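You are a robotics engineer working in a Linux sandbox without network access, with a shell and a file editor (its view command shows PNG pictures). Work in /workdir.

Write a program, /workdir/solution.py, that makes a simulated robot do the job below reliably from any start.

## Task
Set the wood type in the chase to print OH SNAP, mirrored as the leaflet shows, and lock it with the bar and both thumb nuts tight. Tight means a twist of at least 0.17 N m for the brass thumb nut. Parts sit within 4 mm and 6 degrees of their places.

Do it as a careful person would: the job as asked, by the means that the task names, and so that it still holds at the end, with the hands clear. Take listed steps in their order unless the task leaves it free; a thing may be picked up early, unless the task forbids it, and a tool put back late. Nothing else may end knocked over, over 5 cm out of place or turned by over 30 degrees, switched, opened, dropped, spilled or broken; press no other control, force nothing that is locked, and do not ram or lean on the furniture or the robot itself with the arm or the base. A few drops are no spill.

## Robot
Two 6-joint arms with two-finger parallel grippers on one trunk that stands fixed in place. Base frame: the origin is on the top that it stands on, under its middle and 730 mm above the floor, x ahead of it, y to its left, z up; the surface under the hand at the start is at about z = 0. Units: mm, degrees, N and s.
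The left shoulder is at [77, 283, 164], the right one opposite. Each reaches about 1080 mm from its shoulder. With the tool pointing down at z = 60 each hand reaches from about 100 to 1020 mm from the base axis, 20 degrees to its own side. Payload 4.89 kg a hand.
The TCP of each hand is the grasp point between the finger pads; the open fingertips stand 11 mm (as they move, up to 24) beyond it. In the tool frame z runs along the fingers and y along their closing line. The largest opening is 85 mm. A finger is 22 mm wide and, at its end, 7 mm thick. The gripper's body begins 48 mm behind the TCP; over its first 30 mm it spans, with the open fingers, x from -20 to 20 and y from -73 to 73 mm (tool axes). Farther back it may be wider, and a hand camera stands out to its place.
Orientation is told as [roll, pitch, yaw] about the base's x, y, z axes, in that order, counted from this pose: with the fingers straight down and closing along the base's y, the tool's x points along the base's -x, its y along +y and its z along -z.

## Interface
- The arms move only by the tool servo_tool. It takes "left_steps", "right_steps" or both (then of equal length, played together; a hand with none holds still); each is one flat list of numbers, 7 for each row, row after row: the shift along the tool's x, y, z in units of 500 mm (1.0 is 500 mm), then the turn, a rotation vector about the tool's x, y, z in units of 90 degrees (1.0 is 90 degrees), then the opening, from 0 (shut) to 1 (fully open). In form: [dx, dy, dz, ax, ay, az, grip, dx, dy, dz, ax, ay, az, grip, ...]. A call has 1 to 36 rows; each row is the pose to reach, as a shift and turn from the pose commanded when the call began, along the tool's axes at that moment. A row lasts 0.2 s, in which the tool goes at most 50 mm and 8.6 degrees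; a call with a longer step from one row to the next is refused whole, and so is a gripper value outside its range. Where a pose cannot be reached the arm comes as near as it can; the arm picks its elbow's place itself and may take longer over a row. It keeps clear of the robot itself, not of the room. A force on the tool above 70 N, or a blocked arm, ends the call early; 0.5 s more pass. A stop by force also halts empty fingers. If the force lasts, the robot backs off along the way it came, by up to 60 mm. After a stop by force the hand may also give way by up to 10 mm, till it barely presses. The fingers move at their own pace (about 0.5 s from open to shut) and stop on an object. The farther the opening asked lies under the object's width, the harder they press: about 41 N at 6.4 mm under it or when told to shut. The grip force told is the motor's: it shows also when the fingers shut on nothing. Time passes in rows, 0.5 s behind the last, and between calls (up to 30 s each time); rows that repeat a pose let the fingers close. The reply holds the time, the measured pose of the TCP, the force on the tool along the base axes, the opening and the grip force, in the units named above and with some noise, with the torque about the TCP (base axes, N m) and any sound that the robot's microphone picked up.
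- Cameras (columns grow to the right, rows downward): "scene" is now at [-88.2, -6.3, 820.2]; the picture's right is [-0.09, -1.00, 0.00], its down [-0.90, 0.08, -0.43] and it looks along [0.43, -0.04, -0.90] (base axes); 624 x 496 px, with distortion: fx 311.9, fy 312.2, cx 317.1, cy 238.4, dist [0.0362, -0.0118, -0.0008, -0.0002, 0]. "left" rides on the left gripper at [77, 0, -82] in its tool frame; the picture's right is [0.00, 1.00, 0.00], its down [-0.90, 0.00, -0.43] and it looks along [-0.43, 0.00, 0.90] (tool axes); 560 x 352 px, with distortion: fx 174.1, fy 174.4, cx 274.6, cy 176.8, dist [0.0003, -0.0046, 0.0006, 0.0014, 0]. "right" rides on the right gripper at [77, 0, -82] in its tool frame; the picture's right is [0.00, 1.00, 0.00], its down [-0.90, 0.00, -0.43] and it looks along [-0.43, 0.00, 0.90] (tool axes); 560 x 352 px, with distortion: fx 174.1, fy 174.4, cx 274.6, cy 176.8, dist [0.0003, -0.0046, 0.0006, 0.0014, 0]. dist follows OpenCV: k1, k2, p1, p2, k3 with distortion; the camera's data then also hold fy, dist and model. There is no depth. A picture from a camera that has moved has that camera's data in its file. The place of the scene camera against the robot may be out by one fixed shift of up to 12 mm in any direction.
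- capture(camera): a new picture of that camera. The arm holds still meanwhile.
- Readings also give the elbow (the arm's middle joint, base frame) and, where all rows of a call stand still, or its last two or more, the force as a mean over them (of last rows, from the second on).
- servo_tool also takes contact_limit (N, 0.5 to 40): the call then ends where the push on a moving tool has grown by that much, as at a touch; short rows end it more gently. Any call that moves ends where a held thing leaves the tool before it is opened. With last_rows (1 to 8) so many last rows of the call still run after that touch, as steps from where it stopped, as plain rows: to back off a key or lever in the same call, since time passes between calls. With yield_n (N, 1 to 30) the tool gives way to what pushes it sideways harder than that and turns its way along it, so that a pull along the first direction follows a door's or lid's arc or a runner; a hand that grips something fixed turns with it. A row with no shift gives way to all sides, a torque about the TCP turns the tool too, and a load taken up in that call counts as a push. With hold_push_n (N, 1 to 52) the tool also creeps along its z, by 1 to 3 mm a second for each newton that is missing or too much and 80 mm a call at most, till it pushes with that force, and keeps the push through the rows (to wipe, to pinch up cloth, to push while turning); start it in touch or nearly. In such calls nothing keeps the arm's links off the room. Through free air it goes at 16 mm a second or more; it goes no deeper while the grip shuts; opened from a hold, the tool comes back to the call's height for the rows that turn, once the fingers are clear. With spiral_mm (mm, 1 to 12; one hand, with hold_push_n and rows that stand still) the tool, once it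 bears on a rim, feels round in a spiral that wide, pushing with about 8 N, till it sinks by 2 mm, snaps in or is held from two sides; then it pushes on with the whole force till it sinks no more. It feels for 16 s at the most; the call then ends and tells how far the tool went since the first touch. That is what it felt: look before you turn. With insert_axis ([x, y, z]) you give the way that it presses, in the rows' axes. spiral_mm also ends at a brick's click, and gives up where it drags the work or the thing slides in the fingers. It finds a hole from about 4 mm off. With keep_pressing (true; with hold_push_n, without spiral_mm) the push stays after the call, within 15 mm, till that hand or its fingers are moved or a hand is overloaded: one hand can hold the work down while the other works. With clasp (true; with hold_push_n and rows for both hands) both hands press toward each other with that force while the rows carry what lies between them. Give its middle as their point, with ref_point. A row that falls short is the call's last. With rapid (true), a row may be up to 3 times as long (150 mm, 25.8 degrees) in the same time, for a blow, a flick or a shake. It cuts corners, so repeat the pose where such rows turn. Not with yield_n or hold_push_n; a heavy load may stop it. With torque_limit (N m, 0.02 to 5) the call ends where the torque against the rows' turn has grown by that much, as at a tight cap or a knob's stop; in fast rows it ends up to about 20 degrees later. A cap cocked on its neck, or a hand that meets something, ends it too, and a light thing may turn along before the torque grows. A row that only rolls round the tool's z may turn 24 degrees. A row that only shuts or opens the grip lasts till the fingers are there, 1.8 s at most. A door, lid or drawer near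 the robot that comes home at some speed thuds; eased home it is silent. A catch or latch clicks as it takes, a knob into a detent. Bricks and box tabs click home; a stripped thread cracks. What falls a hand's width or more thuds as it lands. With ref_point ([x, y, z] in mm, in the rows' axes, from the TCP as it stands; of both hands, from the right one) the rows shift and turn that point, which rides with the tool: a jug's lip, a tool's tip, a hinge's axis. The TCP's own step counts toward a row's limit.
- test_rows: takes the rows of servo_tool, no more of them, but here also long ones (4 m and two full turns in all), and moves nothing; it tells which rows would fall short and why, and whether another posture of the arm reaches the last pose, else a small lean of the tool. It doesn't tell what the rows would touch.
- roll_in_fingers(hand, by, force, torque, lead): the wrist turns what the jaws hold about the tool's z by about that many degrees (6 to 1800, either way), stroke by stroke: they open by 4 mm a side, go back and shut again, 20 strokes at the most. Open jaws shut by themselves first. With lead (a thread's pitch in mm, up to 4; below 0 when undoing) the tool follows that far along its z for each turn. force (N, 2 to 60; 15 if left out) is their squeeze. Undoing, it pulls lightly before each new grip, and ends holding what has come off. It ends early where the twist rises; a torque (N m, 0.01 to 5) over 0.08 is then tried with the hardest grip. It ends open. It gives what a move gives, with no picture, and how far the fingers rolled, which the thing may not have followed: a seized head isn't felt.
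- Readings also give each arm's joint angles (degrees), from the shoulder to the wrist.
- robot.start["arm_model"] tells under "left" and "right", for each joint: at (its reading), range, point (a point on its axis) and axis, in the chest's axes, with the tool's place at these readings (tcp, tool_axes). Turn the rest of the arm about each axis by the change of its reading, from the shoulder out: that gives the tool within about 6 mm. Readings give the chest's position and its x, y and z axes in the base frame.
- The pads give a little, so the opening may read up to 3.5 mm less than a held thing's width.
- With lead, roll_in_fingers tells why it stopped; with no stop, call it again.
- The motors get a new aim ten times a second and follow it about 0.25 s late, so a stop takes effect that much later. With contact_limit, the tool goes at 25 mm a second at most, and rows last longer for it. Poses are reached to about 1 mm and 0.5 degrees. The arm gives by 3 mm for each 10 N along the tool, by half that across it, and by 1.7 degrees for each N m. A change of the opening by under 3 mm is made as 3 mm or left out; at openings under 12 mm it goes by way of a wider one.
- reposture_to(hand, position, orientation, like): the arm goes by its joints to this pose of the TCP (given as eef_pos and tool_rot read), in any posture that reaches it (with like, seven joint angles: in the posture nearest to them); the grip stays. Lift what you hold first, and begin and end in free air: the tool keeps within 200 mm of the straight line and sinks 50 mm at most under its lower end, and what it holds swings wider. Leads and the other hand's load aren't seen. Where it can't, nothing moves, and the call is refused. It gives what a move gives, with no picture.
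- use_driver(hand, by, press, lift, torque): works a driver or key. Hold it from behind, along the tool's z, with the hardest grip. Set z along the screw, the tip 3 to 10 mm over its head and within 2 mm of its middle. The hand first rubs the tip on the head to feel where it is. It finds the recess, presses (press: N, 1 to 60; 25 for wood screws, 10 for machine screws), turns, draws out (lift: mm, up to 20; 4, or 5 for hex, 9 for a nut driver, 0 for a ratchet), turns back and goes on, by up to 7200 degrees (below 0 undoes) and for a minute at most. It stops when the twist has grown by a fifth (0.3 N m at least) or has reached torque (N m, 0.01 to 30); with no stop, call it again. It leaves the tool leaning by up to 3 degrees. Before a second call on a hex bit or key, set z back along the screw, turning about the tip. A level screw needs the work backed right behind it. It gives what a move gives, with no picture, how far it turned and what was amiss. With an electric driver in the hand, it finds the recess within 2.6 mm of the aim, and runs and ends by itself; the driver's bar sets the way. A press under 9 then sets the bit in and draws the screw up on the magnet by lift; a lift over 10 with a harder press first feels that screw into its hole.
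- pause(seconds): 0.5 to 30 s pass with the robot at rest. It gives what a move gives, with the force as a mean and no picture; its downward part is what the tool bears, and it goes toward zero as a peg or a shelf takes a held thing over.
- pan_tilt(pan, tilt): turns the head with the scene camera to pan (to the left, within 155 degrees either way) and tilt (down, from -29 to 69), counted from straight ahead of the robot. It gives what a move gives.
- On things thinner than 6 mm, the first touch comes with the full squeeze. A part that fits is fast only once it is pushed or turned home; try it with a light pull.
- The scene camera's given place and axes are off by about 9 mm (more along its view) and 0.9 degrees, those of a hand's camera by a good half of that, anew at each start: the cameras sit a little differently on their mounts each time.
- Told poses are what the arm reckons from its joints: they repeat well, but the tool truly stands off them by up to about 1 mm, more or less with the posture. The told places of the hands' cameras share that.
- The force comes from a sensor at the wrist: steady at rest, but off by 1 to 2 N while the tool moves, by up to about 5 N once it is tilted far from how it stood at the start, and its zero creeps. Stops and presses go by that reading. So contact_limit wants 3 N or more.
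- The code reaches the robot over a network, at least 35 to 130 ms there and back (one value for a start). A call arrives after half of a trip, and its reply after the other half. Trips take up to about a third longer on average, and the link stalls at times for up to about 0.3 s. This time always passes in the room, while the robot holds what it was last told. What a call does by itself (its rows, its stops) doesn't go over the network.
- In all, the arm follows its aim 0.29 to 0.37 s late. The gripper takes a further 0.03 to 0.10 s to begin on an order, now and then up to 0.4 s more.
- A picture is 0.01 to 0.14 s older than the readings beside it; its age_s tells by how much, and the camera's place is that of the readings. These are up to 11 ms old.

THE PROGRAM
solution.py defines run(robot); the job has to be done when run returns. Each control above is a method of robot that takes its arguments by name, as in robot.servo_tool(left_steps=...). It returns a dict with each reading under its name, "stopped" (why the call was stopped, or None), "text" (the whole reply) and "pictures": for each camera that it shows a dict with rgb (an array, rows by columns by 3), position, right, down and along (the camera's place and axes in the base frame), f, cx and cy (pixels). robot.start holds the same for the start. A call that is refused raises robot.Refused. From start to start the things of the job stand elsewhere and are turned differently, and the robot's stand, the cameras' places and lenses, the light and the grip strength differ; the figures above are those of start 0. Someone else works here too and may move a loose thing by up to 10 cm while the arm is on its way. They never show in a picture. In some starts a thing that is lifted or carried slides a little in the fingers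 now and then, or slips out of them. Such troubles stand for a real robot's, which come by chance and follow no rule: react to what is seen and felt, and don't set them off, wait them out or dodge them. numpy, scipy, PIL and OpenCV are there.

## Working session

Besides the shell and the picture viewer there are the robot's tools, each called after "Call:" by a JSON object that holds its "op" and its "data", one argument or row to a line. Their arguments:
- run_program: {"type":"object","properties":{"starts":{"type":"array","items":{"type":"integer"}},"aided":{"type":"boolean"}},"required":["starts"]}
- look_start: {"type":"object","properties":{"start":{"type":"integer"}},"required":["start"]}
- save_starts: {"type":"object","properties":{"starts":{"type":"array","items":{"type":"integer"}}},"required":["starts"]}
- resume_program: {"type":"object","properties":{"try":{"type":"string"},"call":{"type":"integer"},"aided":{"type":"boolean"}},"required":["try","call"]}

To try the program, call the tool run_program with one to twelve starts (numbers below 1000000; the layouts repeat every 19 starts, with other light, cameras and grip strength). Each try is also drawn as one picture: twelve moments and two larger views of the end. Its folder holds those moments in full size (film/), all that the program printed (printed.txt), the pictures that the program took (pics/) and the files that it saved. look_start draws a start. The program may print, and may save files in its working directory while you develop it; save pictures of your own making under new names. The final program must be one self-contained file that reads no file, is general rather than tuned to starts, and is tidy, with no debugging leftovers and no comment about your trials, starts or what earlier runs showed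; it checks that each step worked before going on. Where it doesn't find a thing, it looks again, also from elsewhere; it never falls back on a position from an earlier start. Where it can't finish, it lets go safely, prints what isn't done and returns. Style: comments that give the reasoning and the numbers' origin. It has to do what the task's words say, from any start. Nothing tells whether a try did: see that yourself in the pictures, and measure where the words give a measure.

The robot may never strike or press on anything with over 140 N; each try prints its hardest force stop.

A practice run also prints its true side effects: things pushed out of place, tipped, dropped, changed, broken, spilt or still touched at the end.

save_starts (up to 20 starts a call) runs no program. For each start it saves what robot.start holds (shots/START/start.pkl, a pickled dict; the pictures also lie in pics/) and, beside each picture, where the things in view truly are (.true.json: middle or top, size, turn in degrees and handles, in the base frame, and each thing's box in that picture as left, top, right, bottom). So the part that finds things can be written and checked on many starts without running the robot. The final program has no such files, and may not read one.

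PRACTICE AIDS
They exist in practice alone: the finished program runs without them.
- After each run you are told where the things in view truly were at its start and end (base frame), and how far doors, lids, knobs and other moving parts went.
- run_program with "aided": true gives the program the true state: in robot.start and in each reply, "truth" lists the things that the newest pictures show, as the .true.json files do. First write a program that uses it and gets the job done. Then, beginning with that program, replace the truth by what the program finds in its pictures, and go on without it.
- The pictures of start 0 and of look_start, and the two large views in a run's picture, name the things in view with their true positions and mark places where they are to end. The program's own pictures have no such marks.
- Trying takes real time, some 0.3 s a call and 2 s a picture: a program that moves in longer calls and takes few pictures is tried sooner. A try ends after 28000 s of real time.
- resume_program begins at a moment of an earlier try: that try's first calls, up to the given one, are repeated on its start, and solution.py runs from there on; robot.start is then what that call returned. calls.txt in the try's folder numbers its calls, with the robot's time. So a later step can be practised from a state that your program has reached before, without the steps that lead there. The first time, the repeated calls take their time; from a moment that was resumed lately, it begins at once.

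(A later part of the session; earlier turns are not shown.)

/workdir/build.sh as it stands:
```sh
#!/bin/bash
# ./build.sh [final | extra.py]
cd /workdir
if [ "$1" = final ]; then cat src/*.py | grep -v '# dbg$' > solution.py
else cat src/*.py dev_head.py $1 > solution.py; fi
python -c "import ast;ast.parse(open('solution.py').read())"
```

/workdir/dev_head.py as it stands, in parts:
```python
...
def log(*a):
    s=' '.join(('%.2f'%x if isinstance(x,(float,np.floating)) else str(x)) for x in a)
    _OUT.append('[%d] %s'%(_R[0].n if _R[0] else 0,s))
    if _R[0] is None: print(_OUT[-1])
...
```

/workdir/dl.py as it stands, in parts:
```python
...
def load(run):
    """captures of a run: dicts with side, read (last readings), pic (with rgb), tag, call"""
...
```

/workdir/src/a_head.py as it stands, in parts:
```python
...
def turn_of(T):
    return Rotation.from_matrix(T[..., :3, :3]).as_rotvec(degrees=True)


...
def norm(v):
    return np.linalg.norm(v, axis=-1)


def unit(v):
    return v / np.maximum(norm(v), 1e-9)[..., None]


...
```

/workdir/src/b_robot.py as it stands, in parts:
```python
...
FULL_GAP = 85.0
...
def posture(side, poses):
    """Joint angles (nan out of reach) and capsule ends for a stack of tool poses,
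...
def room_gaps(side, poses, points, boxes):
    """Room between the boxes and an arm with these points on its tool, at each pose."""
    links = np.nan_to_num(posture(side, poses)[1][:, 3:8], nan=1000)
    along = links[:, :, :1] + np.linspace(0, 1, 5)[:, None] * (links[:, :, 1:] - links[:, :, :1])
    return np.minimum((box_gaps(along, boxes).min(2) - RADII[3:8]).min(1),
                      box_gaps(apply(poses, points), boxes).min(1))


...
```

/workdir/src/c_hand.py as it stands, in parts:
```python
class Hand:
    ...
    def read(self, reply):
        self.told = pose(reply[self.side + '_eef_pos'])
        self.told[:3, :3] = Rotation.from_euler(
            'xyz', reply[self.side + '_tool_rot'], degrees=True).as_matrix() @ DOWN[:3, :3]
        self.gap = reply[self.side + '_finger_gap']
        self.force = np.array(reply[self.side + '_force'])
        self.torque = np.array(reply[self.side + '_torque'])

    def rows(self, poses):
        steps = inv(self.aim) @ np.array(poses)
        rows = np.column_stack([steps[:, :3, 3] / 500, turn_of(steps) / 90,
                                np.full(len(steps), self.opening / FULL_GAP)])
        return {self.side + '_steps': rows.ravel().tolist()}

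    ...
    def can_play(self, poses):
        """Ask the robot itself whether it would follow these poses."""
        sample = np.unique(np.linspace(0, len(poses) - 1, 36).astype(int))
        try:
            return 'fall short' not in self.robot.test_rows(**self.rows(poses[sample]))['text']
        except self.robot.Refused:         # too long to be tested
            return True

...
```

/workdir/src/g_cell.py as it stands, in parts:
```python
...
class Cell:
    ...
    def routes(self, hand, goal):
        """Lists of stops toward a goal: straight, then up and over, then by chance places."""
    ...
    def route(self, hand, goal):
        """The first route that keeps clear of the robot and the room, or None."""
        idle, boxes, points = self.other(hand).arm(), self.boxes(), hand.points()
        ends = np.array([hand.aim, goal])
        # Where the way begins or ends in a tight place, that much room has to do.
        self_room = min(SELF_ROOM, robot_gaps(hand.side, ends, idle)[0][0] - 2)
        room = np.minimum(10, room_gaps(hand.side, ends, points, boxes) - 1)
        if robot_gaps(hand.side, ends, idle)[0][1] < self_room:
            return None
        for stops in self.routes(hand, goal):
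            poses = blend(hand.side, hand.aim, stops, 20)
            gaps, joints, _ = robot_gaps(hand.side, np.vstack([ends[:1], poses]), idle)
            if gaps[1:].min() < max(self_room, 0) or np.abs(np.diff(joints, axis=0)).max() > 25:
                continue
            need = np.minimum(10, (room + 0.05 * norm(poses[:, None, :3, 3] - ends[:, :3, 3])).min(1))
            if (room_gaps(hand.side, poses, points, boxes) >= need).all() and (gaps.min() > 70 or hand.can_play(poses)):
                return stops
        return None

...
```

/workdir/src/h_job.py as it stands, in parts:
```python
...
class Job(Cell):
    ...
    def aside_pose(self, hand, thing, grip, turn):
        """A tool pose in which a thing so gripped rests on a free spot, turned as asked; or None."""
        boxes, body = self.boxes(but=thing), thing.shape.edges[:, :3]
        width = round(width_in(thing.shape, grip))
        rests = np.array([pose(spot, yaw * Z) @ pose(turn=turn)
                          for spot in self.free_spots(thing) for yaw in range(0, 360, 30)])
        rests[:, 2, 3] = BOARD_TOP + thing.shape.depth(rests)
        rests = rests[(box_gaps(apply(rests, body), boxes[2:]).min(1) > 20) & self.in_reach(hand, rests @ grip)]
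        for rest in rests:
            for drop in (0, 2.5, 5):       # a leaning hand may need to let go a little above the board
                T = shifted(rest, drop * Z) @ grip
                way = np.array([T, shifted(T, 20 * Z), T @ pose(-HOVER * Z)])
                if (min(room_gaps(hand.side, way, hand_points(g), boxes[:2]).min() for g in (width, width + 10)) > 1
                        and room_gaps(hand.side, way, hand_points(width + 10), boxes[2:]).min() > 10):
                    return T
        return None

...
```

```bash
cd /workdir && cat src/f_find.py; sed -n 165,200p runs/008_start19/calls.txt | cut -c1-260
```

```text
# ------------------------------------------------------------- finding things

def edge_scores(shapes, poses, views, at, shifts, smoothing):
    """How much of a shape's edges the pictures show, less a third of all its edges, in mm
    per picture; for each shape, each of its poses (all near at) and each shift."""
    reach = int(max(norm(s.half) for s in shapes) * 1.3 + norm(shifts).max() + 8)
    n = 2 * reach + 1
    scores = [np.zeros((len(P), len(shifts))) for P in poses]
    trust = np.array([norm(view.eye - at) for view in views]) ** -3
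    for view, share in zip(views, trust / trust.sum()):
        # Resample at 1 pixel per mm on a plane that faces the camera, so that
        # shifting the shape only shifts its picture.
        along = unit(at - view.eye)
        right = unit(np.cross(along, view.pose[:3, 1]))
        plane = np.array([np.cross(along, right), right])
        uv = view.project(at + (grid(range(n), range(n)) - reach).reshape(n, n, 2) @ plane)

        def slope(image, clear):
            """As a complex number of size under 1: steps steeper than clear all count alike."""
            g = np.dstack(np.gradient(blur(image, smoothing))) @ [1, 1j]
            return g / np.hypot(abs(g), clear)

        # The tint falls across a contour, woodiness rises out of a letter, and the
        # brightness steps either way (hence the square) across any edge of the body.
        field = np.dstack([slope(shapes[0].tint(view.tints(uv)), 0.025), slope(view.woodiness(uv), 0.08),
                           slope(sample(view.logs, uv)[..., 1], 0.025) ** 2, np.ones((n, n))])
        field = (field * view.shows(uv)[..., None]).astype(np.complex64)
        moved = np.stack([np.roll(field, -step, (0, 1)).ravel()
                          for step in np.rint(shifts @ plane.T).astype(int)], 1)
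        for shape, P, score in zip(shapes, poses, scores):
            turns = P[:, :3, :3]
            place, across, length, contour = shape.seen_from(np.einsum('ni,nij->nj', view.eye - P[:, :3, 3], turns))
            k, e = np.nonzero(length)
            ray = np.einsum('nij,nj->ni', turns[k], place[k, e]) + P[k, :3, 3] - view.eye
            pixel = np.rint(ray @ plane.T * (norm(at - view.eye) / (ray @ along))[:, None]) + reach
            column = (np.clip(pixel, 0, n - 1).astype(int) @ [4 * n, 4])[:, None] + np.arange(4)
            out = np.einsum('nij,nj->ni', turns[k], across[k, e]) @ plane.T @ [1, -1j]
            tinted, letter = contour[k, e], ((shape.edges[:, 9] == MARK) & (shape.edges[:, 10] > 0))[e]
            weight = length[k, e, None] * np.column_stack([
                -0.7 * out * tinted, out * letter, 0.6 * out ** 2 * ~letter,
                -np.where(letter, 1, 0.6 + 0.7 * tinted) / 3])
            table = sparse.csr_matrix((weight.astype(np.complex64).ravel(), column.ravel(),
                                       4 * np.searchsorted(k, np.arange(len(P) + 1))), (len(P), 4 * n * n))
            score += (table @ moved).real * share
    return scores


def edge_score(thing, views):
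    return edge_scores([thing.shape], [thing.pose[None]], views, thing.at, np.zeros((1, 3)), 0.8)[0].item()


def nudge(thing, views, shifts, turns):
    """Give a thing the best of some small shifts and turns, as a start for a close fit."""
    poses = np.array([pose(thing.at, turn) @ shifted(thing.pose, -thing.at) for turn in turns])
    scores = edge_scores([thing.shape], [poses], views, thing.at, shifts, 1.2)[0]
    scores -= norm(shifts) + norm(turns)[:, None] / 2      # in doubt, stay put
    k, j = np.unravel_index(scores.argmax(), scores.shape)
    thing.pose = shifted(poses[k], shifts[j])


def letter_match(thing, views):
    """Correlation of a block's face with its letter, from the views that face it best."""
    face = grid(np.arange(1 - thing.shape.half[0], thing.shape.half[0] - 0.9), np.arange(-16, 16.1), [FACE - 0.5])
    pixels = np.rint(face[:, :2] * 10 + 200).astype(int)
    letter = blur(thing.shape.letter.astype(np.float32), 9)[pixels[:, 1], pixels[:, 0]]
    matches = []
    for view in views:
        uv = view.project(apply(thing.pose, face))
        if angle(view.eye - thing.at, thing.pose[:3, 2]) < 66 and view.shows(uv).mean() > 0.9:
            matches.append(-np.corrcoef(letter, view.woodiness(uv[None])[0])[0, 1])
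    return np.mean(sorted(matches)[-2:]) if matches else 0.0


def resting_poses(shape, at, yaws, board, chase):
    """Ways for a shape to rest at a spot: on any face, level or tipped over the board's edge."""
    long = shape.half[0] > 30
    local = apply(inv(board.pose), at[None])[0, :2]
    outside = np.abs(local) - BOARD_HALF
    near = 27 + long * shape.half[0] * np.abs(pose(turn=np.mean(yaws) * Z)[:3, 0] @ board.pose[:3, :2])
    rests = [(0 * Z, 0)] * int(outside.max() > -5) + [(0 * Z, BOARD_TOP)] * int(outside.max() < 5)
    if (np.abs(apply(inv(chase.pose), at[None])[0, :2]) < chase.shape.half[:2] + 5).all():
        rests += [(0 * Z, PLATE_TOP + height) for height in (0, RAIL, 2 * FACE)]
    for k in np.nonzero(np.abs(outside) < near)[0]:
        edge = np.cross(Z, board.pose[:3, k]) * np.sign(local[k])
        rests += [(tilt * edge, 0) for tilt in (range(3, 36, 3) if long else (14, 23, 32))]
    faces = [0 * X, 90 * X]
    if shape.name in TYPE:
        faces += [-90 * X, 90 * Y, -90 * Y, 180 * X]
    turns = np.array([pose(turn=yaw * Z) @ pose(turn=face) for face in faces for yaw in yaws])
    poses = []
    for tilt, ground in rests:
        P = pose(at, tilt) @ turns
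        P[:, 2, 3] = ground + shape.depth(P)
        poses.append(P)
    return np.vstack(poses)


def alike(one, other):
    """Whether two things are of one kind and turned the same way, as far as can be told."""
    if one.name != other.name or one.name not in TYPE:
        return one.name == other.name and abs(one.pose[:3, 2] @ other.pose[:3, 2]) > 0.9
    up = one.pose[:3, 1] @ other.pose[:3, 1]
    return one.pose[:3, 2] @ other.pose[:3, 2] > 0.9 and (abs(up) if one.name in HALF_TURN_ALIKE else up) > 0.9


def identify(at, shapes, views, board, chase, yaws=range(0, 360, 10)):
    """The shape and pose that best explain what the views show within 12 mm of a spot, or None."""
    views = sorted((v for v in views if v.shows(v.project(at))), key=lambda v: norm(v.eye - at))[:4]
    if not views:
        return None
    shifts = grid(range(-12, 13, 2), range(-12, 13, 2), [0])
    shifts = shifts[norm(shifts) < 13]
    poses = [resting_poses(shape, at, yaws, board, chase) for shape in shapes]
    showing, hiding = [], []
    for shape, P, score in zip(shapes, poses, edge_scores(shapes, poses, views, at, shifts, 1.5)):
        # A letter scores low till it is fitted closely, so the best guesses that
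        # show it go on to the fit whatever those that hide it have scored.
        shown = (P[:, :3, 2] @ unit(np.array([v.eye for v in views]) - at).T).max(1) > 0.4
        for some, guesses in ((shown, showing), (~shown, hiding)):
            chosen = []
            for k in np.nonzero(some)[0][np.argsort(-score.max(1)[some])][:12]:
                guess = Thing(shape, shifted(P[k], shifts[score[k].argmax()]))
                guess.score = score[k].max()
                if len(chosen) < 2 and not any(alike(guess, other) for other in chosen):
                    chosen.append(guess)
            guesses += chosen
    guesses = sorted(showing, key=lambda g: -g.score)[:12] + sorted(hiding, key=lambda g: -g.score)[:4]
    slab = shifted(board.pose, -8 * Z), np.r_[BOARD_HALF - 2, 5]
    for guess in guesses:
        guess.share = fit(guess, views, (5, 5, 3, 5, 5, 5), (3, 3, 2, 1.5, 1.5), [slab])
        guess.score = edge_score(guess, views)
    best = max(guesses, key=lambda guess: guess.score)
    best.lead = best.score - max([guess.score for guess in guesses if not alike(guess, best)], default=0)
    best.match = letter_match(best, views) if best.name in TYPE else 1
    best.sure = best.lead > 5 and best.match > 0.7 and best.share > 0.4
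    return best if best.score > 15 else None


def opened(mask, cells):
    disc = cv2.getStructuringElement(cv2.MORPH_ELLIPSE, (cells, cells))
    return cv2.morphologyEx(mask.astype(np.uint8), cv2.MORPH_OPEN, disc) > 0


def patches(mask):
    """The connected patches of a mask, largest first."""
    _, labels, stats, _ = cv2.connectedComponentsWithStats(mask.astype(np.uint8))
    return [labels == 1 + k for k in np.argsort(-stats[1:, cv2.CC_STAT_AREA])[:12]]


def rectangle(points, z):
    """Pose and size of the least rectangle round some points, with x along its
    long side and y away from the robot."""
    middle, size, turn = cv2.minAreaRect(points[:, :2].astype(np.float32))
    return pose((*middle, z), ((turn + 90 * (size[1] > size[0])) % 180 - 180) * Z), np.sort(size)[::-1]


def tints_at(cells, views):
    """The tints that each view shows at some cells, and where they count."""
    tints, known = [], []
    for view in views:
        uv, ray = view.project(cells), view.eye - cells
        tints.append(view.tints(uv))
        known.append(view.shows(uv) & (ray[..., 2] > 0.4 * norm(ray)) & (norm(ray) < (450 if view.hand else 2000)))
    return np.array(tints), np.array(known)


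def median(values, known):
    """Median over the views, so that what stands above a cell drops out; 0 where none saw it."""
    count = known.sum(0)
    ranked = np.sort(np.where(known, values, np.inf), 0)
    return np.where(count > 0, np.take_along_axis(ranked, (count[None] - 1) // 2, 0)[0], 0)


def find_board(views, z):
    """The blue board, and the chase as the large gap in it (or None), in a level cut at z."""
    x, y = np.arange(0, 900, 2.0), np.arange(-800, 800, 2.0)
    cells = grid(x, y, [z]).reshape(len(x), len(y), 3)
    tints, known = tints_at(cells, views)
    # Red over blue is about -0.45 on the board, 0 on steel and 0.45 on the table.
    blue = patches(opened(cv2.medianBlur((median(tints.sum(-1), known) < -0.22).astype(np.uint8), 5), 3))
    if not blue or blue[0].sum() < 5000:
        return None, None
    board = Thing(BOARD, rectangle(cells[blue[0]], BOARD_TOP)[0])
    hull = np.zeros(blue[0].shape, np.uint8)
    cv2.fillConvexPoly(hull, cv2.convexHull(cv2.findNonZero(blue[0].astype(np.uint8))), 1)
    for gap in patches(opened((hull > 0) & ~blue[0] & known.any(0), 35)):
        T, size = rectangle(cells[gap], PLATE_TOP)
        if np.abs(size - 2 * CHASE.half[:2]).max() < 35:
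            return board, Thing(CHASE, T)
    return board, None


class Plan:
    """The work area from above at 2 mm per cell, sorted by colour."""

    def __init__(self, views, board, chase):
        x, y = np.arange(-500, 501, 2.0), np.arange(-300, 281, 2.0)
        self.local = grid(x, y, [0]).reshape(len(x), len(y), 3)
        outside = (np.abs(self.local[..., :2]) - BOARD_HALF).max(-1)
        on_chase = chase.covers(apply(board.pose, self.local), 2)
        # 5 mm over the ground, but level with the board's edge so that the edge stays sharp.
        self.local[..., 2] = np.clip(-outside / 4, 5 - BOARD_TOP, 5) + on_chase * (PLATE_TOP - BOARD_TOP)
        self.cells = apply(board.pose, self.local)
        tints, known = tints_at(self.cells, views)
        # Each camera has its own colour cast: count tints from the table's.
        table = (outside > 0) & (self.local[..., 1] < BOARD_HALF[1])
        for hand in {view.hand for view in views}:
            own = np.array([view.hand is hand for view in views])
            tints[own] -= np.median(tints[own][known[own] & table], 0)
        warmth = median(tints.sum(-1), known)
        blue, steel = np.median(warmth[outside < 0]), np.median(warmth[chase.covers(self.cells, 0) & (warmth < -0.2)])
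        self.red = median(RED(tints), known) > 0.3
        self.grey = (np.abs(warmth - steel) < 0.4 * (steel - blue)) & ~chase.covers(self.cells, 6)
        # The table's own tints scatter by 0.03.
        self.odd = known.any(0) & np.select(
            [chase.covers(self.cells, 6), outside < 0],
            [warmth > steel / 2, warmth > (blue + steel) / 2], median(norm(tints), known) > 0.08)


def find_leaflet(plan, board):
    """Boxes round the leaflet, which stands behind the board, and the cells that it covers."""
    behind_board = plan.local[..., 1] > BOARD_HALF[1] + 8
    sheets = patches(opened(plan.grey & behind_board, 5))
    if not sheets or sheets[0].sum() < 2000:
        raise Trouble('the leaflet was not found')
    foot = plan.local[sheets[0]]
    front = np.percentile(foot[:, 1], 0.5)
    left, right = np.percentile(foot[foot[:, 1] < front + 14, 0], (0.5, 99.5))
    # It is 265 high and leans back by 20 degrees.
    box = board.pose @ pose(((left + right) / 2, front, -BOARD_TOP), -20 * X) @ pose((0, 60, 141))
    x, y, _ = np.moveaxis(plan.local, -1, 0)
    flare = 4 + 0.5 * np.maximum(y - front - 40, 0)        # seen aslant, it hides more further back
    return (box, np.array([(right - left) / 2 + 2, 60, 141])), (y > front - 3) & (x > left - flare) & (x < right + flare)


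def find_things(views, board, chase, fixed):
    """Everything that lies about besides the fixed things, and the leaflet's box."""
    plan = Plan(views, board, chase)
    leaflet, done = find_leaflet(plan, board)
    for thing in fixed:
        done |= thing.covers(plan.cells, 14)
    things = []
    for name, mask in (('spacer', plan.red), ('bar', plan.grey)):
        shape = SHAPES[name]
        for patch in patches(opened(mask & ~done, 5)):
            T, size = rectangle(plan.cells[patch], 15)
            if abs(size[0] / shape.half[0] - 2) < 0.5 and size[1] < 60:
                thing = identify(T[:3, 3], [shape], views, board, chase, turn_of(T)[2] + np.arange(-4, 5, 2))
                if thing:
                    things.append(thing)
                    done |= thing.covers(plan.cells, 6)
                    break
    rest = opened(cv2.medianBlur((plan.odd & ~done).astype(np.uint8), 3), 5)
    while True:
        depth = blur(cv2.distanceTransform((rest & ~done).astype(np.uint8), cv2.DIST_L2, 5), 2)
        if depth.max() < 2.3:              # the narrowest block gives 3 cells
            return things, leaflet
        at = plan.cells[np.unravel_index(depth.argmax(), depth.shape)] + 8 * Z
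        thing = identify(at, SMALL, views, board, chase)
        done |= norm(plan.cells - at) < 18
        if thing and all(norm(thing.at - other.at) > 14 for other in things + fixed):
            things.append(thing)
            done |= thing.covers(plan.cells, 10)


165 325.9 s servo_tool
166 327.8 s servo_tool
167 327.9 s capture
168 332.8 s servo_tool
169 332.8 s test_rows
170 338.2 s servo_tool
171 338.2 s test_rows
172 340.0 s servo_tool
173 340.0 s capture
174 341.2 s servo_tool
175 344.0 s servo_tool
176 345.7 s servo_tool
177 347.5 s servo_tool
178 347.5 s capture
179 347.7 s test_rows
180 347.8 s test_rows
181 347.9 s test_rows
182 347.9 s test_rows
183 348.1 s test_rows
184 348.2 s test_rows
185 348.3 s test_rows
186 348.3 s test_rows
187 348.4 s test_rows
188 348.5 s test_rows
189 348.6 s test_rows
190 348.6 s test_rows
191 348.7 s test_rows
192 348.8 s test_rows
193 348.9 s test_rows
194 349.0 s test_rows
195 349.0 s test_rows
196 349.1 s test_rows
197 349.2 s test_rows
198 349.3 s test_rows
199 349.4 s test_rows
200 349.4 s test_rows
```

```bash
cd /workdir && python - <<'E'
import pickle,collections
L=pickle.load(open('runs/008_start19/log.pkl','rb'))
for k in (169,171,177,179,180,181,200,400,600):
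    print(k,L[k][0],L[k][2].get('text','')[:900]);print()
E
```

```text
169 test_rows every row is in reach

171 test_rows every row is in reach

177 servo_tool clock: 347.5
left_eef_pos: [258.3, 401.9, 74.4]
left_tool_rot: [23.7, -14.2, 173.9]
left_force: [-1.5, -0.3, 1.9]
left_torque: [0.13, -0.3, 0.04]
left_finger_gap: 32.4
left_grip_force: 29.6
left_joint angles: [-44.9, -25.1, 0.0, 148.2, 96.1, 85.5, 130.9]
left_elbow: [-62.9, 287.9, 549.0]
right_eef_pos: [437.4, -561.3, 380.4]
right_tool_rot: [0.2, -0.1, -39.9]
right_force: [-0.2, 0.0, -0.6]
right_torque: [-0.01, -0.02, 0.01]
right_finger_gap: 69.9
right_grip_force: 0.0
right_joint angles: [-40.1, -15.0, 0.0, 98.0, 83.1, 89.8, -0.1]
right_elbow: [-19.1, -344.0, 575.1]
left joints allow a turn about the tool's z of: [300.0, -40.0]
chest position: [-0.1, -0.0, 164.1]
chest axes: [[1.0, 0.0, 0.0], [0.0, 1.0, 0.0], [0.0, 0.0, 1.0]]
head pan, tilt: [-3.5, 62.3]

179 test_rows left hand would fall short: row 25, 26, 27, 28, 29, 30, 31, 32, 33, 34, 35, 36 (row 25: joint 6 at its end (1 is at the shoulder); short by 5.0 mm and 157.0 degrees; another posture of the arm reaches the last pose)

180 test_rows left hand would fall short: row 26, 27, 28, 29, 30, 31, 32, 33, 34, 35, 36 (row 26: joint 6 at its end (1 is at the shoulder); short by 5.0 mm and 157.0 degrees; another posture of the arm reaches the last pose)

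181 test_rows left hand would fall short: row 24, 25, 26, 27, 28, 29, 30, 31, 32, 33, 34, 35, 36 (row 24: joint 6 at its end (1 is at the shoulder); short by 5.0 mm and 157.0 degrees; another posture of the arm reaches the last pose)

200 test_rows left hand would fall short: row 18 (row 18: joint 6 at its end (1 is at the shoulder); short by 20.0 mm and 197.0 degrees; another posture of the arm reaches the last pose)

400 test_rows left hand would fall short: row 16 (row 16: joint 6 at its end (1 is at the shoulder); short by 19.0 mm and 197.0 degrees; another posture of the arm reaches the last pose)

600 test_rows left hand would fall short: row 19, 20, 21, 22, 23, 24, 25, 26, 27, 28, 29, 30, 31, 32, 33, 34, 35, 36 (row 19: joint 6 at its end (1 is at the shoulder); short by 6.0 mm and 136.0 degrees; another posture of the arm reaches the last pose)
```

View /workdir/runs/008_start19/film.png

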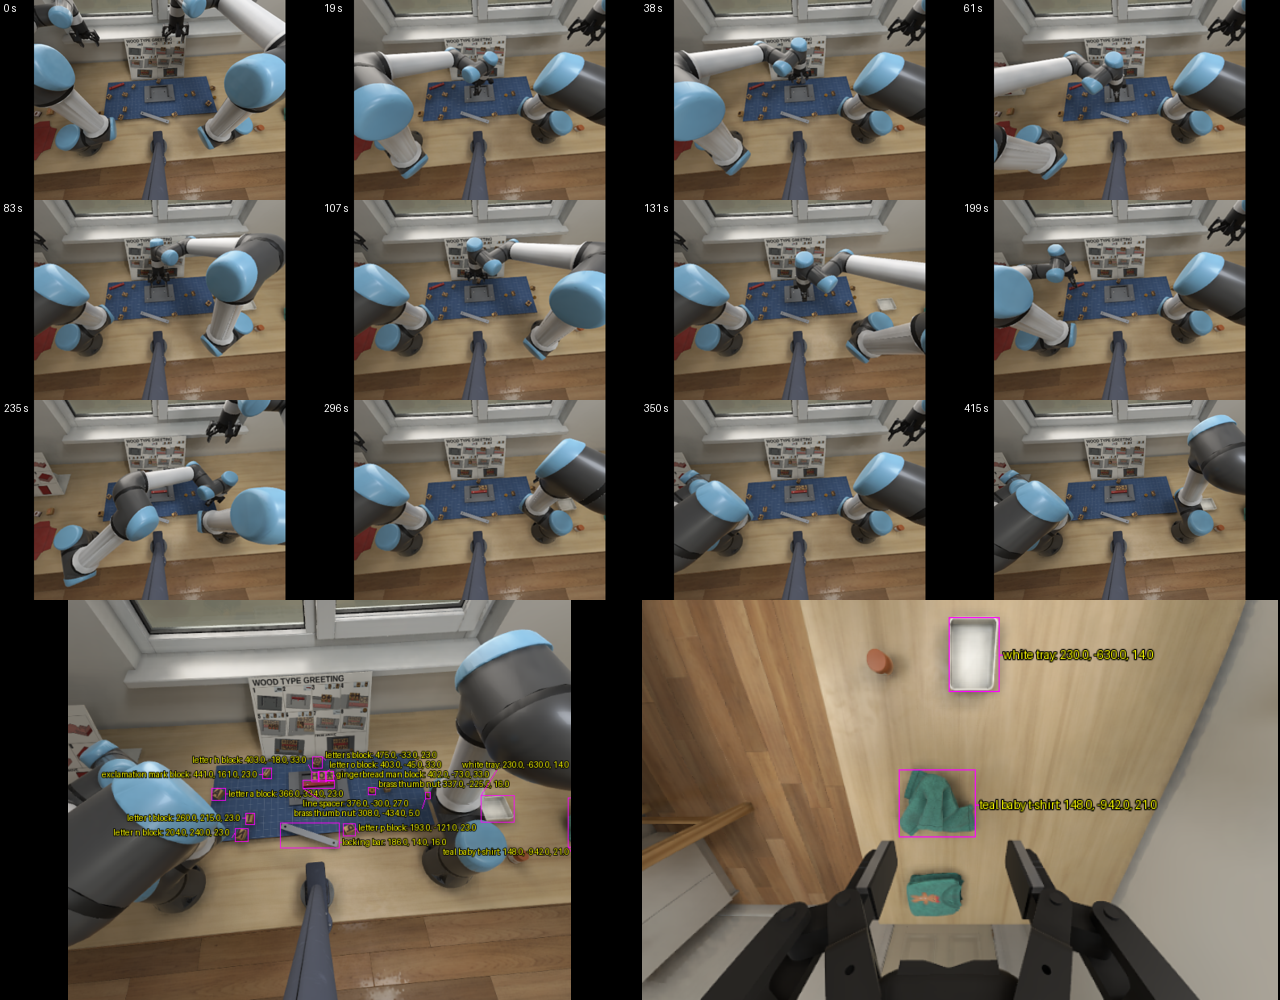

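```bash
cd /workdir && python - <<'E'
import re
p='src/c_hand.py';s=open(p).read()
s=s.replace("""        rows = np.column_stack([steps[:, :3, 3] / 500, turn_of(steps) / 90,
                                np.full(len(steps), self.opening / FULL_GAP)])
""","""        turns = turn_of(steps)
        for before, turn in zip(turns, turns[1:]):         # count on past half a turn
            if norm(turn - before) > 180:
                turn -= 360 * unit(turn)
        rows = np.column_stack([steps[:, :3, 3] / 500, turns / 90, np.full(len(steps), self.opening / FULL_GAP)])
""")
s=s.replace("""            return 'fall short' not in self.robot.test_rows(**self.rows(poses[sample]))['text']
""","""            text = self.robot.test_rows(**self.rows(poses[sample]))['text']
            if 'fall short' in text: log('test', text[:40], text[text.find('('):][:150])  # dbg
            return 'fall short' not in text
""")
open(p,'w').write(s)
p='src/g_cell.py';s=open(p).read()
s=s.replace("""        for stops in self.routes(hand, goal):
            poses = blend""","""        refusals = 0
        for stops in self.routes(hand, goal):
            poses = blend""")
s=s.replace("""            if (room_gaps(hand.side, poses, points, boxes) >= need).all() and (gaps.min() > 70 or hand.can_play(poses)):
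                return stops
""","""            if (room_gaps(hand.side, poses, points, boxes) >= need).all():
                if gaps.min() > 70 or hand.can_play(poses):
                    return stops
                refusals += 1
                if refusals == 8:
                    break
""")
open(p,'w').write(s)
p='src/h_job.py';s=open(p).read()
s=s.replace("""        for rest in rests:
            for drop""","""        wrist = np.abs(posture(hand.side, rests @ grip)[0][:, 5])
        for rest in rests[np.argsort(wrist > 75, kind='stable')]:
            for drop""")
open(p,'w').write(s)
E
./build.sh
```

```text
(no output)
```

Call:
{"op": "run_program", "data": {
  "starts": [19,9,11,12],
  "aided": true
}}

```text
start 19: the program ran to its end; ended at 1065 s after 416 calls; force stops 0; side effects: none; picture: runs/009_start19/film.png
truly, at the start (base frame, mm): gingerbread man block middle [256.0, -369.0, 23.0], turned -141.0 degrees; letter o block middle [377.0, 221.0, 23.0], turned 159.0 degrees; letter h block middle [381.0, -437.0, 17.0], turned 167.0 degrees; snowflake block middle [242.0, 378.0, 17.0], turned -90.0 degrees; letter s block middle [475.0, -33.0, 23.0], turned -118.0 degrees; letter n block middle [204.0, 240.0, 23.0], turned -110.0 degrees; letter a block middle [366.0, 334.0, 23.0], turned -123.0 degrees; letter p block middle [193.0, -121.0, 23.0], turned -158.0 degrees; exclamation mark block middle [441.0, 161.0, 23.0], turned -122.0 degrees; line spacer middle [457.0, 288.0, 17.0], turned 111.0 degrees; locking bar middle [186.0, 14.0, 16.0], turned 68.0 degrees; brass thumb nut middle [337.0, -225.0, 16.0], turned 18.0 degrees; brass thumb nut middle [308.0, -434.0, 5.0], turned 111.0 degrees; wood type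 greeting leaflet middle [610.0, -30.0, 133.0], turned -90.0 degrees; printing chase middle [370.0, -30.0, 27.0], turned -90.0 degrees; letter e block middle [345.0, -280.0, 23.0], turned -83.0 degrees
truly, at the end (base frame, mm): gingerbread man block middle [402.0, -74.0, 33.0], turned -89.0 degrees; letter o block middle [402.0, -45.0, 33.0], turned -90.0 degrees; letter h block middle [401.0, -19.0, 33.0], turned -90.0 degrees; snowflake block middle [401.0, 11.0, 33.0], turned 90.0 degrees; letter s block middle [349.0, -77.0, 33.0], turned 90.0 degrees; letter n block middle [349.0, -53.0, 33.0], turned -90.0 degrees; letter a block middle [349.0, -26.0, 33.0], turned -90.0 degrees; letter p block middle [349.0, 1.0, 33.0], turned -90.0 degrees; exclamation mark block middle [349.0, 20.0, 33.0], turned -89.0 degrees; line spacer middle [375.0, -31.0, 27.0], turned 90.0 degrees; locking bar middle [320.0, -31.0, 27.0], turned 91.0 degrees; brass thumb nut middle [321.0, -117.0, 38.0], turned 104.0 degrees; brass thumb nut middle [320.0, 55.0, 38.0], turned 84.0 degrees; white tray middle [230.0, -630.0, 14.0], turned -90.0 degrees; box leaflet middle [519.0, 880.0, 133.0], turned -90.0 degrees

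start 9: the program ran to its end; ended at 1747 s after 689 calls; force stops 0; side effects: none; picture: runs/009_start9/film.png
truly, at the start (base frame, mm): gingerbread man block middle [172.0, -221.0, 16.0], turned -174.0 degrees; letter o block middle [327.0, 187.0, 23.0], turned -12.0 degrees; letter h block middle [471.0, -488.0, 23.0], turned 114.0 degrees; snowflake block middle [172.0, 8.0, 17.0], turned 175.0 degrees; letter s block middle [435.0, -328.0, 23.0], turned 5.0 degrees; letter n block middle [225.0, 213.0, 23.0], turned -74.0 degrees; letter a block middle [313.0, 244.0, 23.0], turned -134.0 degrees; exclamation mark block middle [488.0, -4.0, 23.0], turned 20.0 degrees; line spacer middle [461.0, 161.0, 17.0], turned -70.0 degrees; locking bar middle [231.0, -170.0, 17.0], turned 90.0 degrees; brass thumb nut middle [396.0, -279.0, 16.0], turned 113.0 degrees; brass thumb nut middle [377.0, -501.0, 16.0], turned 42.0 degrees; wood type greeting leaflet middle [610.0, -130.0, 133.0], turned -90.0 degrees; letter e block middle [345.0, -380.0, 23.0], turned -83.0 degrees; printing chase middle [370.0, -130.0, 27.0], turned -90.0 degrees
truly, at the end (base frame, mm): gingerbread man block middle [400.0, -174.0, 33.0], turned -90.0 degrees; letter o block middle [400.0, -145.0, 33.0], turned 90.0 degrees; letter h block middle [400.0, -119.0, 33.0], turned -90.0 degrees; snowflake block middle [400.0, -90.0, 33.0], turned 90.0 degrees; letter s block middle [348.0, -177.0, 33.0], turned 90.0 degrees; letter n block middle [348.0, -153.0, 33.0], turned 90.0 degrees; letter a block middle [348.0, -126.0, 33.0], turned -90.0 degrees; letter p block middle [348.0, -101.0, 33.0], turned -90.0 degrees; exclamation mark block middle [348.0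, -80.0, 33.0], turned -91.0 degrees; line spacer middle [374.0, -131.0, 27.0], turned -90.0 degrees; locking bar middle [319.0, -131.0, 27.0], turned 89.0 degrees; brass thumb nut middle [319.0, -44.0, 38.0], turned -15.0 degrees; brass thumb nut middle [318.0, -216.0, 38.0], turned 108.0 degrees; box leaflet middle [518.0, 780.0, 133.0], turned -90.0 degrees; letter e block middle [345.0, -380.0, 23.0], turned -83.0 degrees
Trying again: the A did not come up
Trying again: the P is not where it was
Trying again: the P is not where it was
Trying again: the P is not where it was
Trying again: the P is not where it was
Trying again: the P is not where it was
Trying again: the P is not where it was
Trying again: the P is not where it was

start 11: the program ran to its end; ended at 1004 s after 387 calls; force stops 0; side effects: none; picture: runs/009_start11/film.png
truly, at the start (base frame, mm): gingerbread man block middle [208.0, -198.0, 23.0], turned 94.0 degrees; letter o block middle [313.0, 353.0, 23.0], turned -67.0 degrees; letter h block middle [397.0, -389.0, 23.0], turned -117.0 degrees; snowflake block middle [100.0, 206.0, 12.0], turned 36.0 degrees; letter s block middle [299.0, -235.0, 23.0], turned 177.0 degrees; letter n block middle [93.0, 130.0, 12.0], turned -95.0 degrees; letter a block middle [394.0, 342.0, 23.0], turned -5.0 degrees; letter p block middle [183.0, -97.0, 23.0], turned -129.0 degrees; exclamation mark block middle [255.0, 162.0, 23.0], turned -36.0 degrees; line spacer middle [356.0, 275.0, 17.0], turned -164.0 degrees; locking bar middle [165.0, 67.0, 17.0], turned -93.0 degrees; brass thumb nut middle [429.0, 25.0, 16.0], turned 52.0 degrees; brass thumb nut middle [442.0, -331.0, 16.0], turned -90.0 degrees; wood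 type greeting leaflet middle [564.0, 70.0, 133.0], turned -89.0 degrees; printing chase middle [320.0, -30.0, 27.0], turned -90.0 degrees; blue project board middle [295.0, -30.0, 6.0], turned -90.0 degrees
truly, at the end (base frame, mm): gingerbread man block middle [351.0, -73.0, 33.0], turned -90.0 degrees; letter o block middle [351.0, -45.0, 33.0], turned 91.0 degrees; letter h block middle [351.0, -19.0, 33.0], turned -90.0 degrees; snowflake block middle [351.0, 11.0, 33.0], turned 90.0 degrees; letter s block middle [298.0, -77.0, 33.0], turned 90.0 degrees; letter n block middle [298.0, -52.0, 33.0], turned 90.0 degrees; letter a block middle [298.0, -26.0, 33.0], turned -90.0 degrees; letter p block middle [299.0, 0.0, 33.0], turned -90.0 degrees; exclamation mark block middle [299.0, 21.0, 33.0], turned -90.0 degrees; line spacer middle [324.0, -30.0, 27.0], turned -90.0 degrees; locking bar middle [269.0, -31.0, 27.0], turned -90.0 degrees; brass thumb nut middle [270.0, -116.0, 38.0], turned -4.0 degrees; brass thumb nut middle [269.0, 56.0, 38.0], turned 16.0 degrees; box leaflet middle [469.0, 880.0, 133.0], turned -90.0 degrees

start 12: the program ran to its end; ended at 3010 s after 914 calls; force stops 0; side effects: none; picture: runs/009_start12/film.png
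truly, at the start (base frame, mm): gingerbread man block middle [202.0, -180.0, 23.0], turned -97.0 degrees; letter o block middle [484.0, 228.0, 23.0], turned 155.0 degrees; letter h block middle [410.0, -417.0, 23.0], turned 69.0 degrees; letter s block middle [481.0, -59.0, 23.0], turned -81.0 degrees; letter n block middle [192.0, 67.0, 23.0], turned -13.0 degrees; letter a block middle [309.0, 302.0, 23.0], turned 136.0 degrees; letter p block middle [253.0, -393.0, 23.0], turned -13.0 degrees; exclamation mark block middle [384.0, 147.0, 23.0], turned -22.0 degrees; line spacer middle [433.0, 313.0, 17.0], turned -130.0 degrees; locking bar middle [265.0, -175.0, 17.0], turned 93.0 degrees; brass thumb nut middle [483.0, -193.0, 16.0], turned 174.0 degrees; brass thumb nut middle [414.0, -278.0, 16.0], turned -15.0 degrees; wood type greeting leaflet middle [610.0, -30.0, 133.0], turned -90.0 degrees; printing chase middle [370.0, -30.0, 27.0], turned -90.0 degrees; blue project board middle [345.0, -30.0, 6.0], turned -90.0 degrees; window handle middle [779.0, -94.0, 647.0], turned to 0.0 degrees (shut 0.0, open 90.0)
truly, at the end (base frame, mm): gingerbread man block middle [403.0, -73.0, 33.0], turned -90.0 degrees; letter o block middle [403.0, -45.0, 33.0], turned -90.0 degrees; letter h block middle [403.0, -19.0, 33.0], turned -90.0 degrees; snowflake block middle [403.0, 10.0, 33.0], turned 90.0 degrees; letter s block middle [350.0, -77.0, 33.0], turned 90.0 degrees; letter n block middle [350.0, -52.0, 33.0], turned 90.0 degrees; letter a block middle [351.0, -26.0, 33.0], turned -90.0 degrees; letter p block middle [351.0, 0.0, 33.0], turned -90.0 degrees; exclamation mark block middle [351.0, 21.0, 33.0], turned -90.0 degrees; line spacer middle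 [377.0, -30.0, 27.0], turned -90.0 degrees; locking bar middle [322.0, -30.0, 27.0], turned 90.0 degrees; brass thumb nut middle [477.0, -131.0, 16.0], turned 167.0 degrees; brass thumb nut middle [414.0, -278.0, 16.0], turned -15.0 degrees; wooden stamp middle [290.0, 720.0, 11.0], turned -82.0 degrees; box leaflet middle [519.0, 880.0, 133.0], turned -90.0 degrees
truly, parts that move: window handle turns from 0 (shut) to 90 (open) degrees: 0 at the start, 0 to 0 on the way, 0 at the end
Trying again: the spacer did not come up
Trying again: the arm was stopped on its way
Trying again: no grip on the nut was found
Trying again: no grip on the nut was found
Trying again: no grip on the nut was found
Trying again: no grip on the nut was found
Trying again: no grip on the nut was found
Trying again: no grip on the nut was found
Trying again: no grip on the nut was found
Trying again: no grip on the nut was found
Trying again: no grip on the nut was found
Trying again: no grip on the nut was found
Trying again: no grip on the nut was found
Trying again: no grip on the nut was found
most recent call last):
  File "solution.py", line 1627, in run
    try: (globals().get('_resume') or _run)(r)
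         ~~~~~~~~~~~~~~~~~~~~~~~~~~~~~~~~~~^^^
  File "solution.py", line 1563, in run
    job.set_part(name, place)
    ~~~~~~~~~~~~^^^^^^^^^^^^^
  File "solution.py", line 1554, in set_part
    raise Trouble('the %s could not be set' % name)
<run_path>.Trouble: the nut could not be set
```

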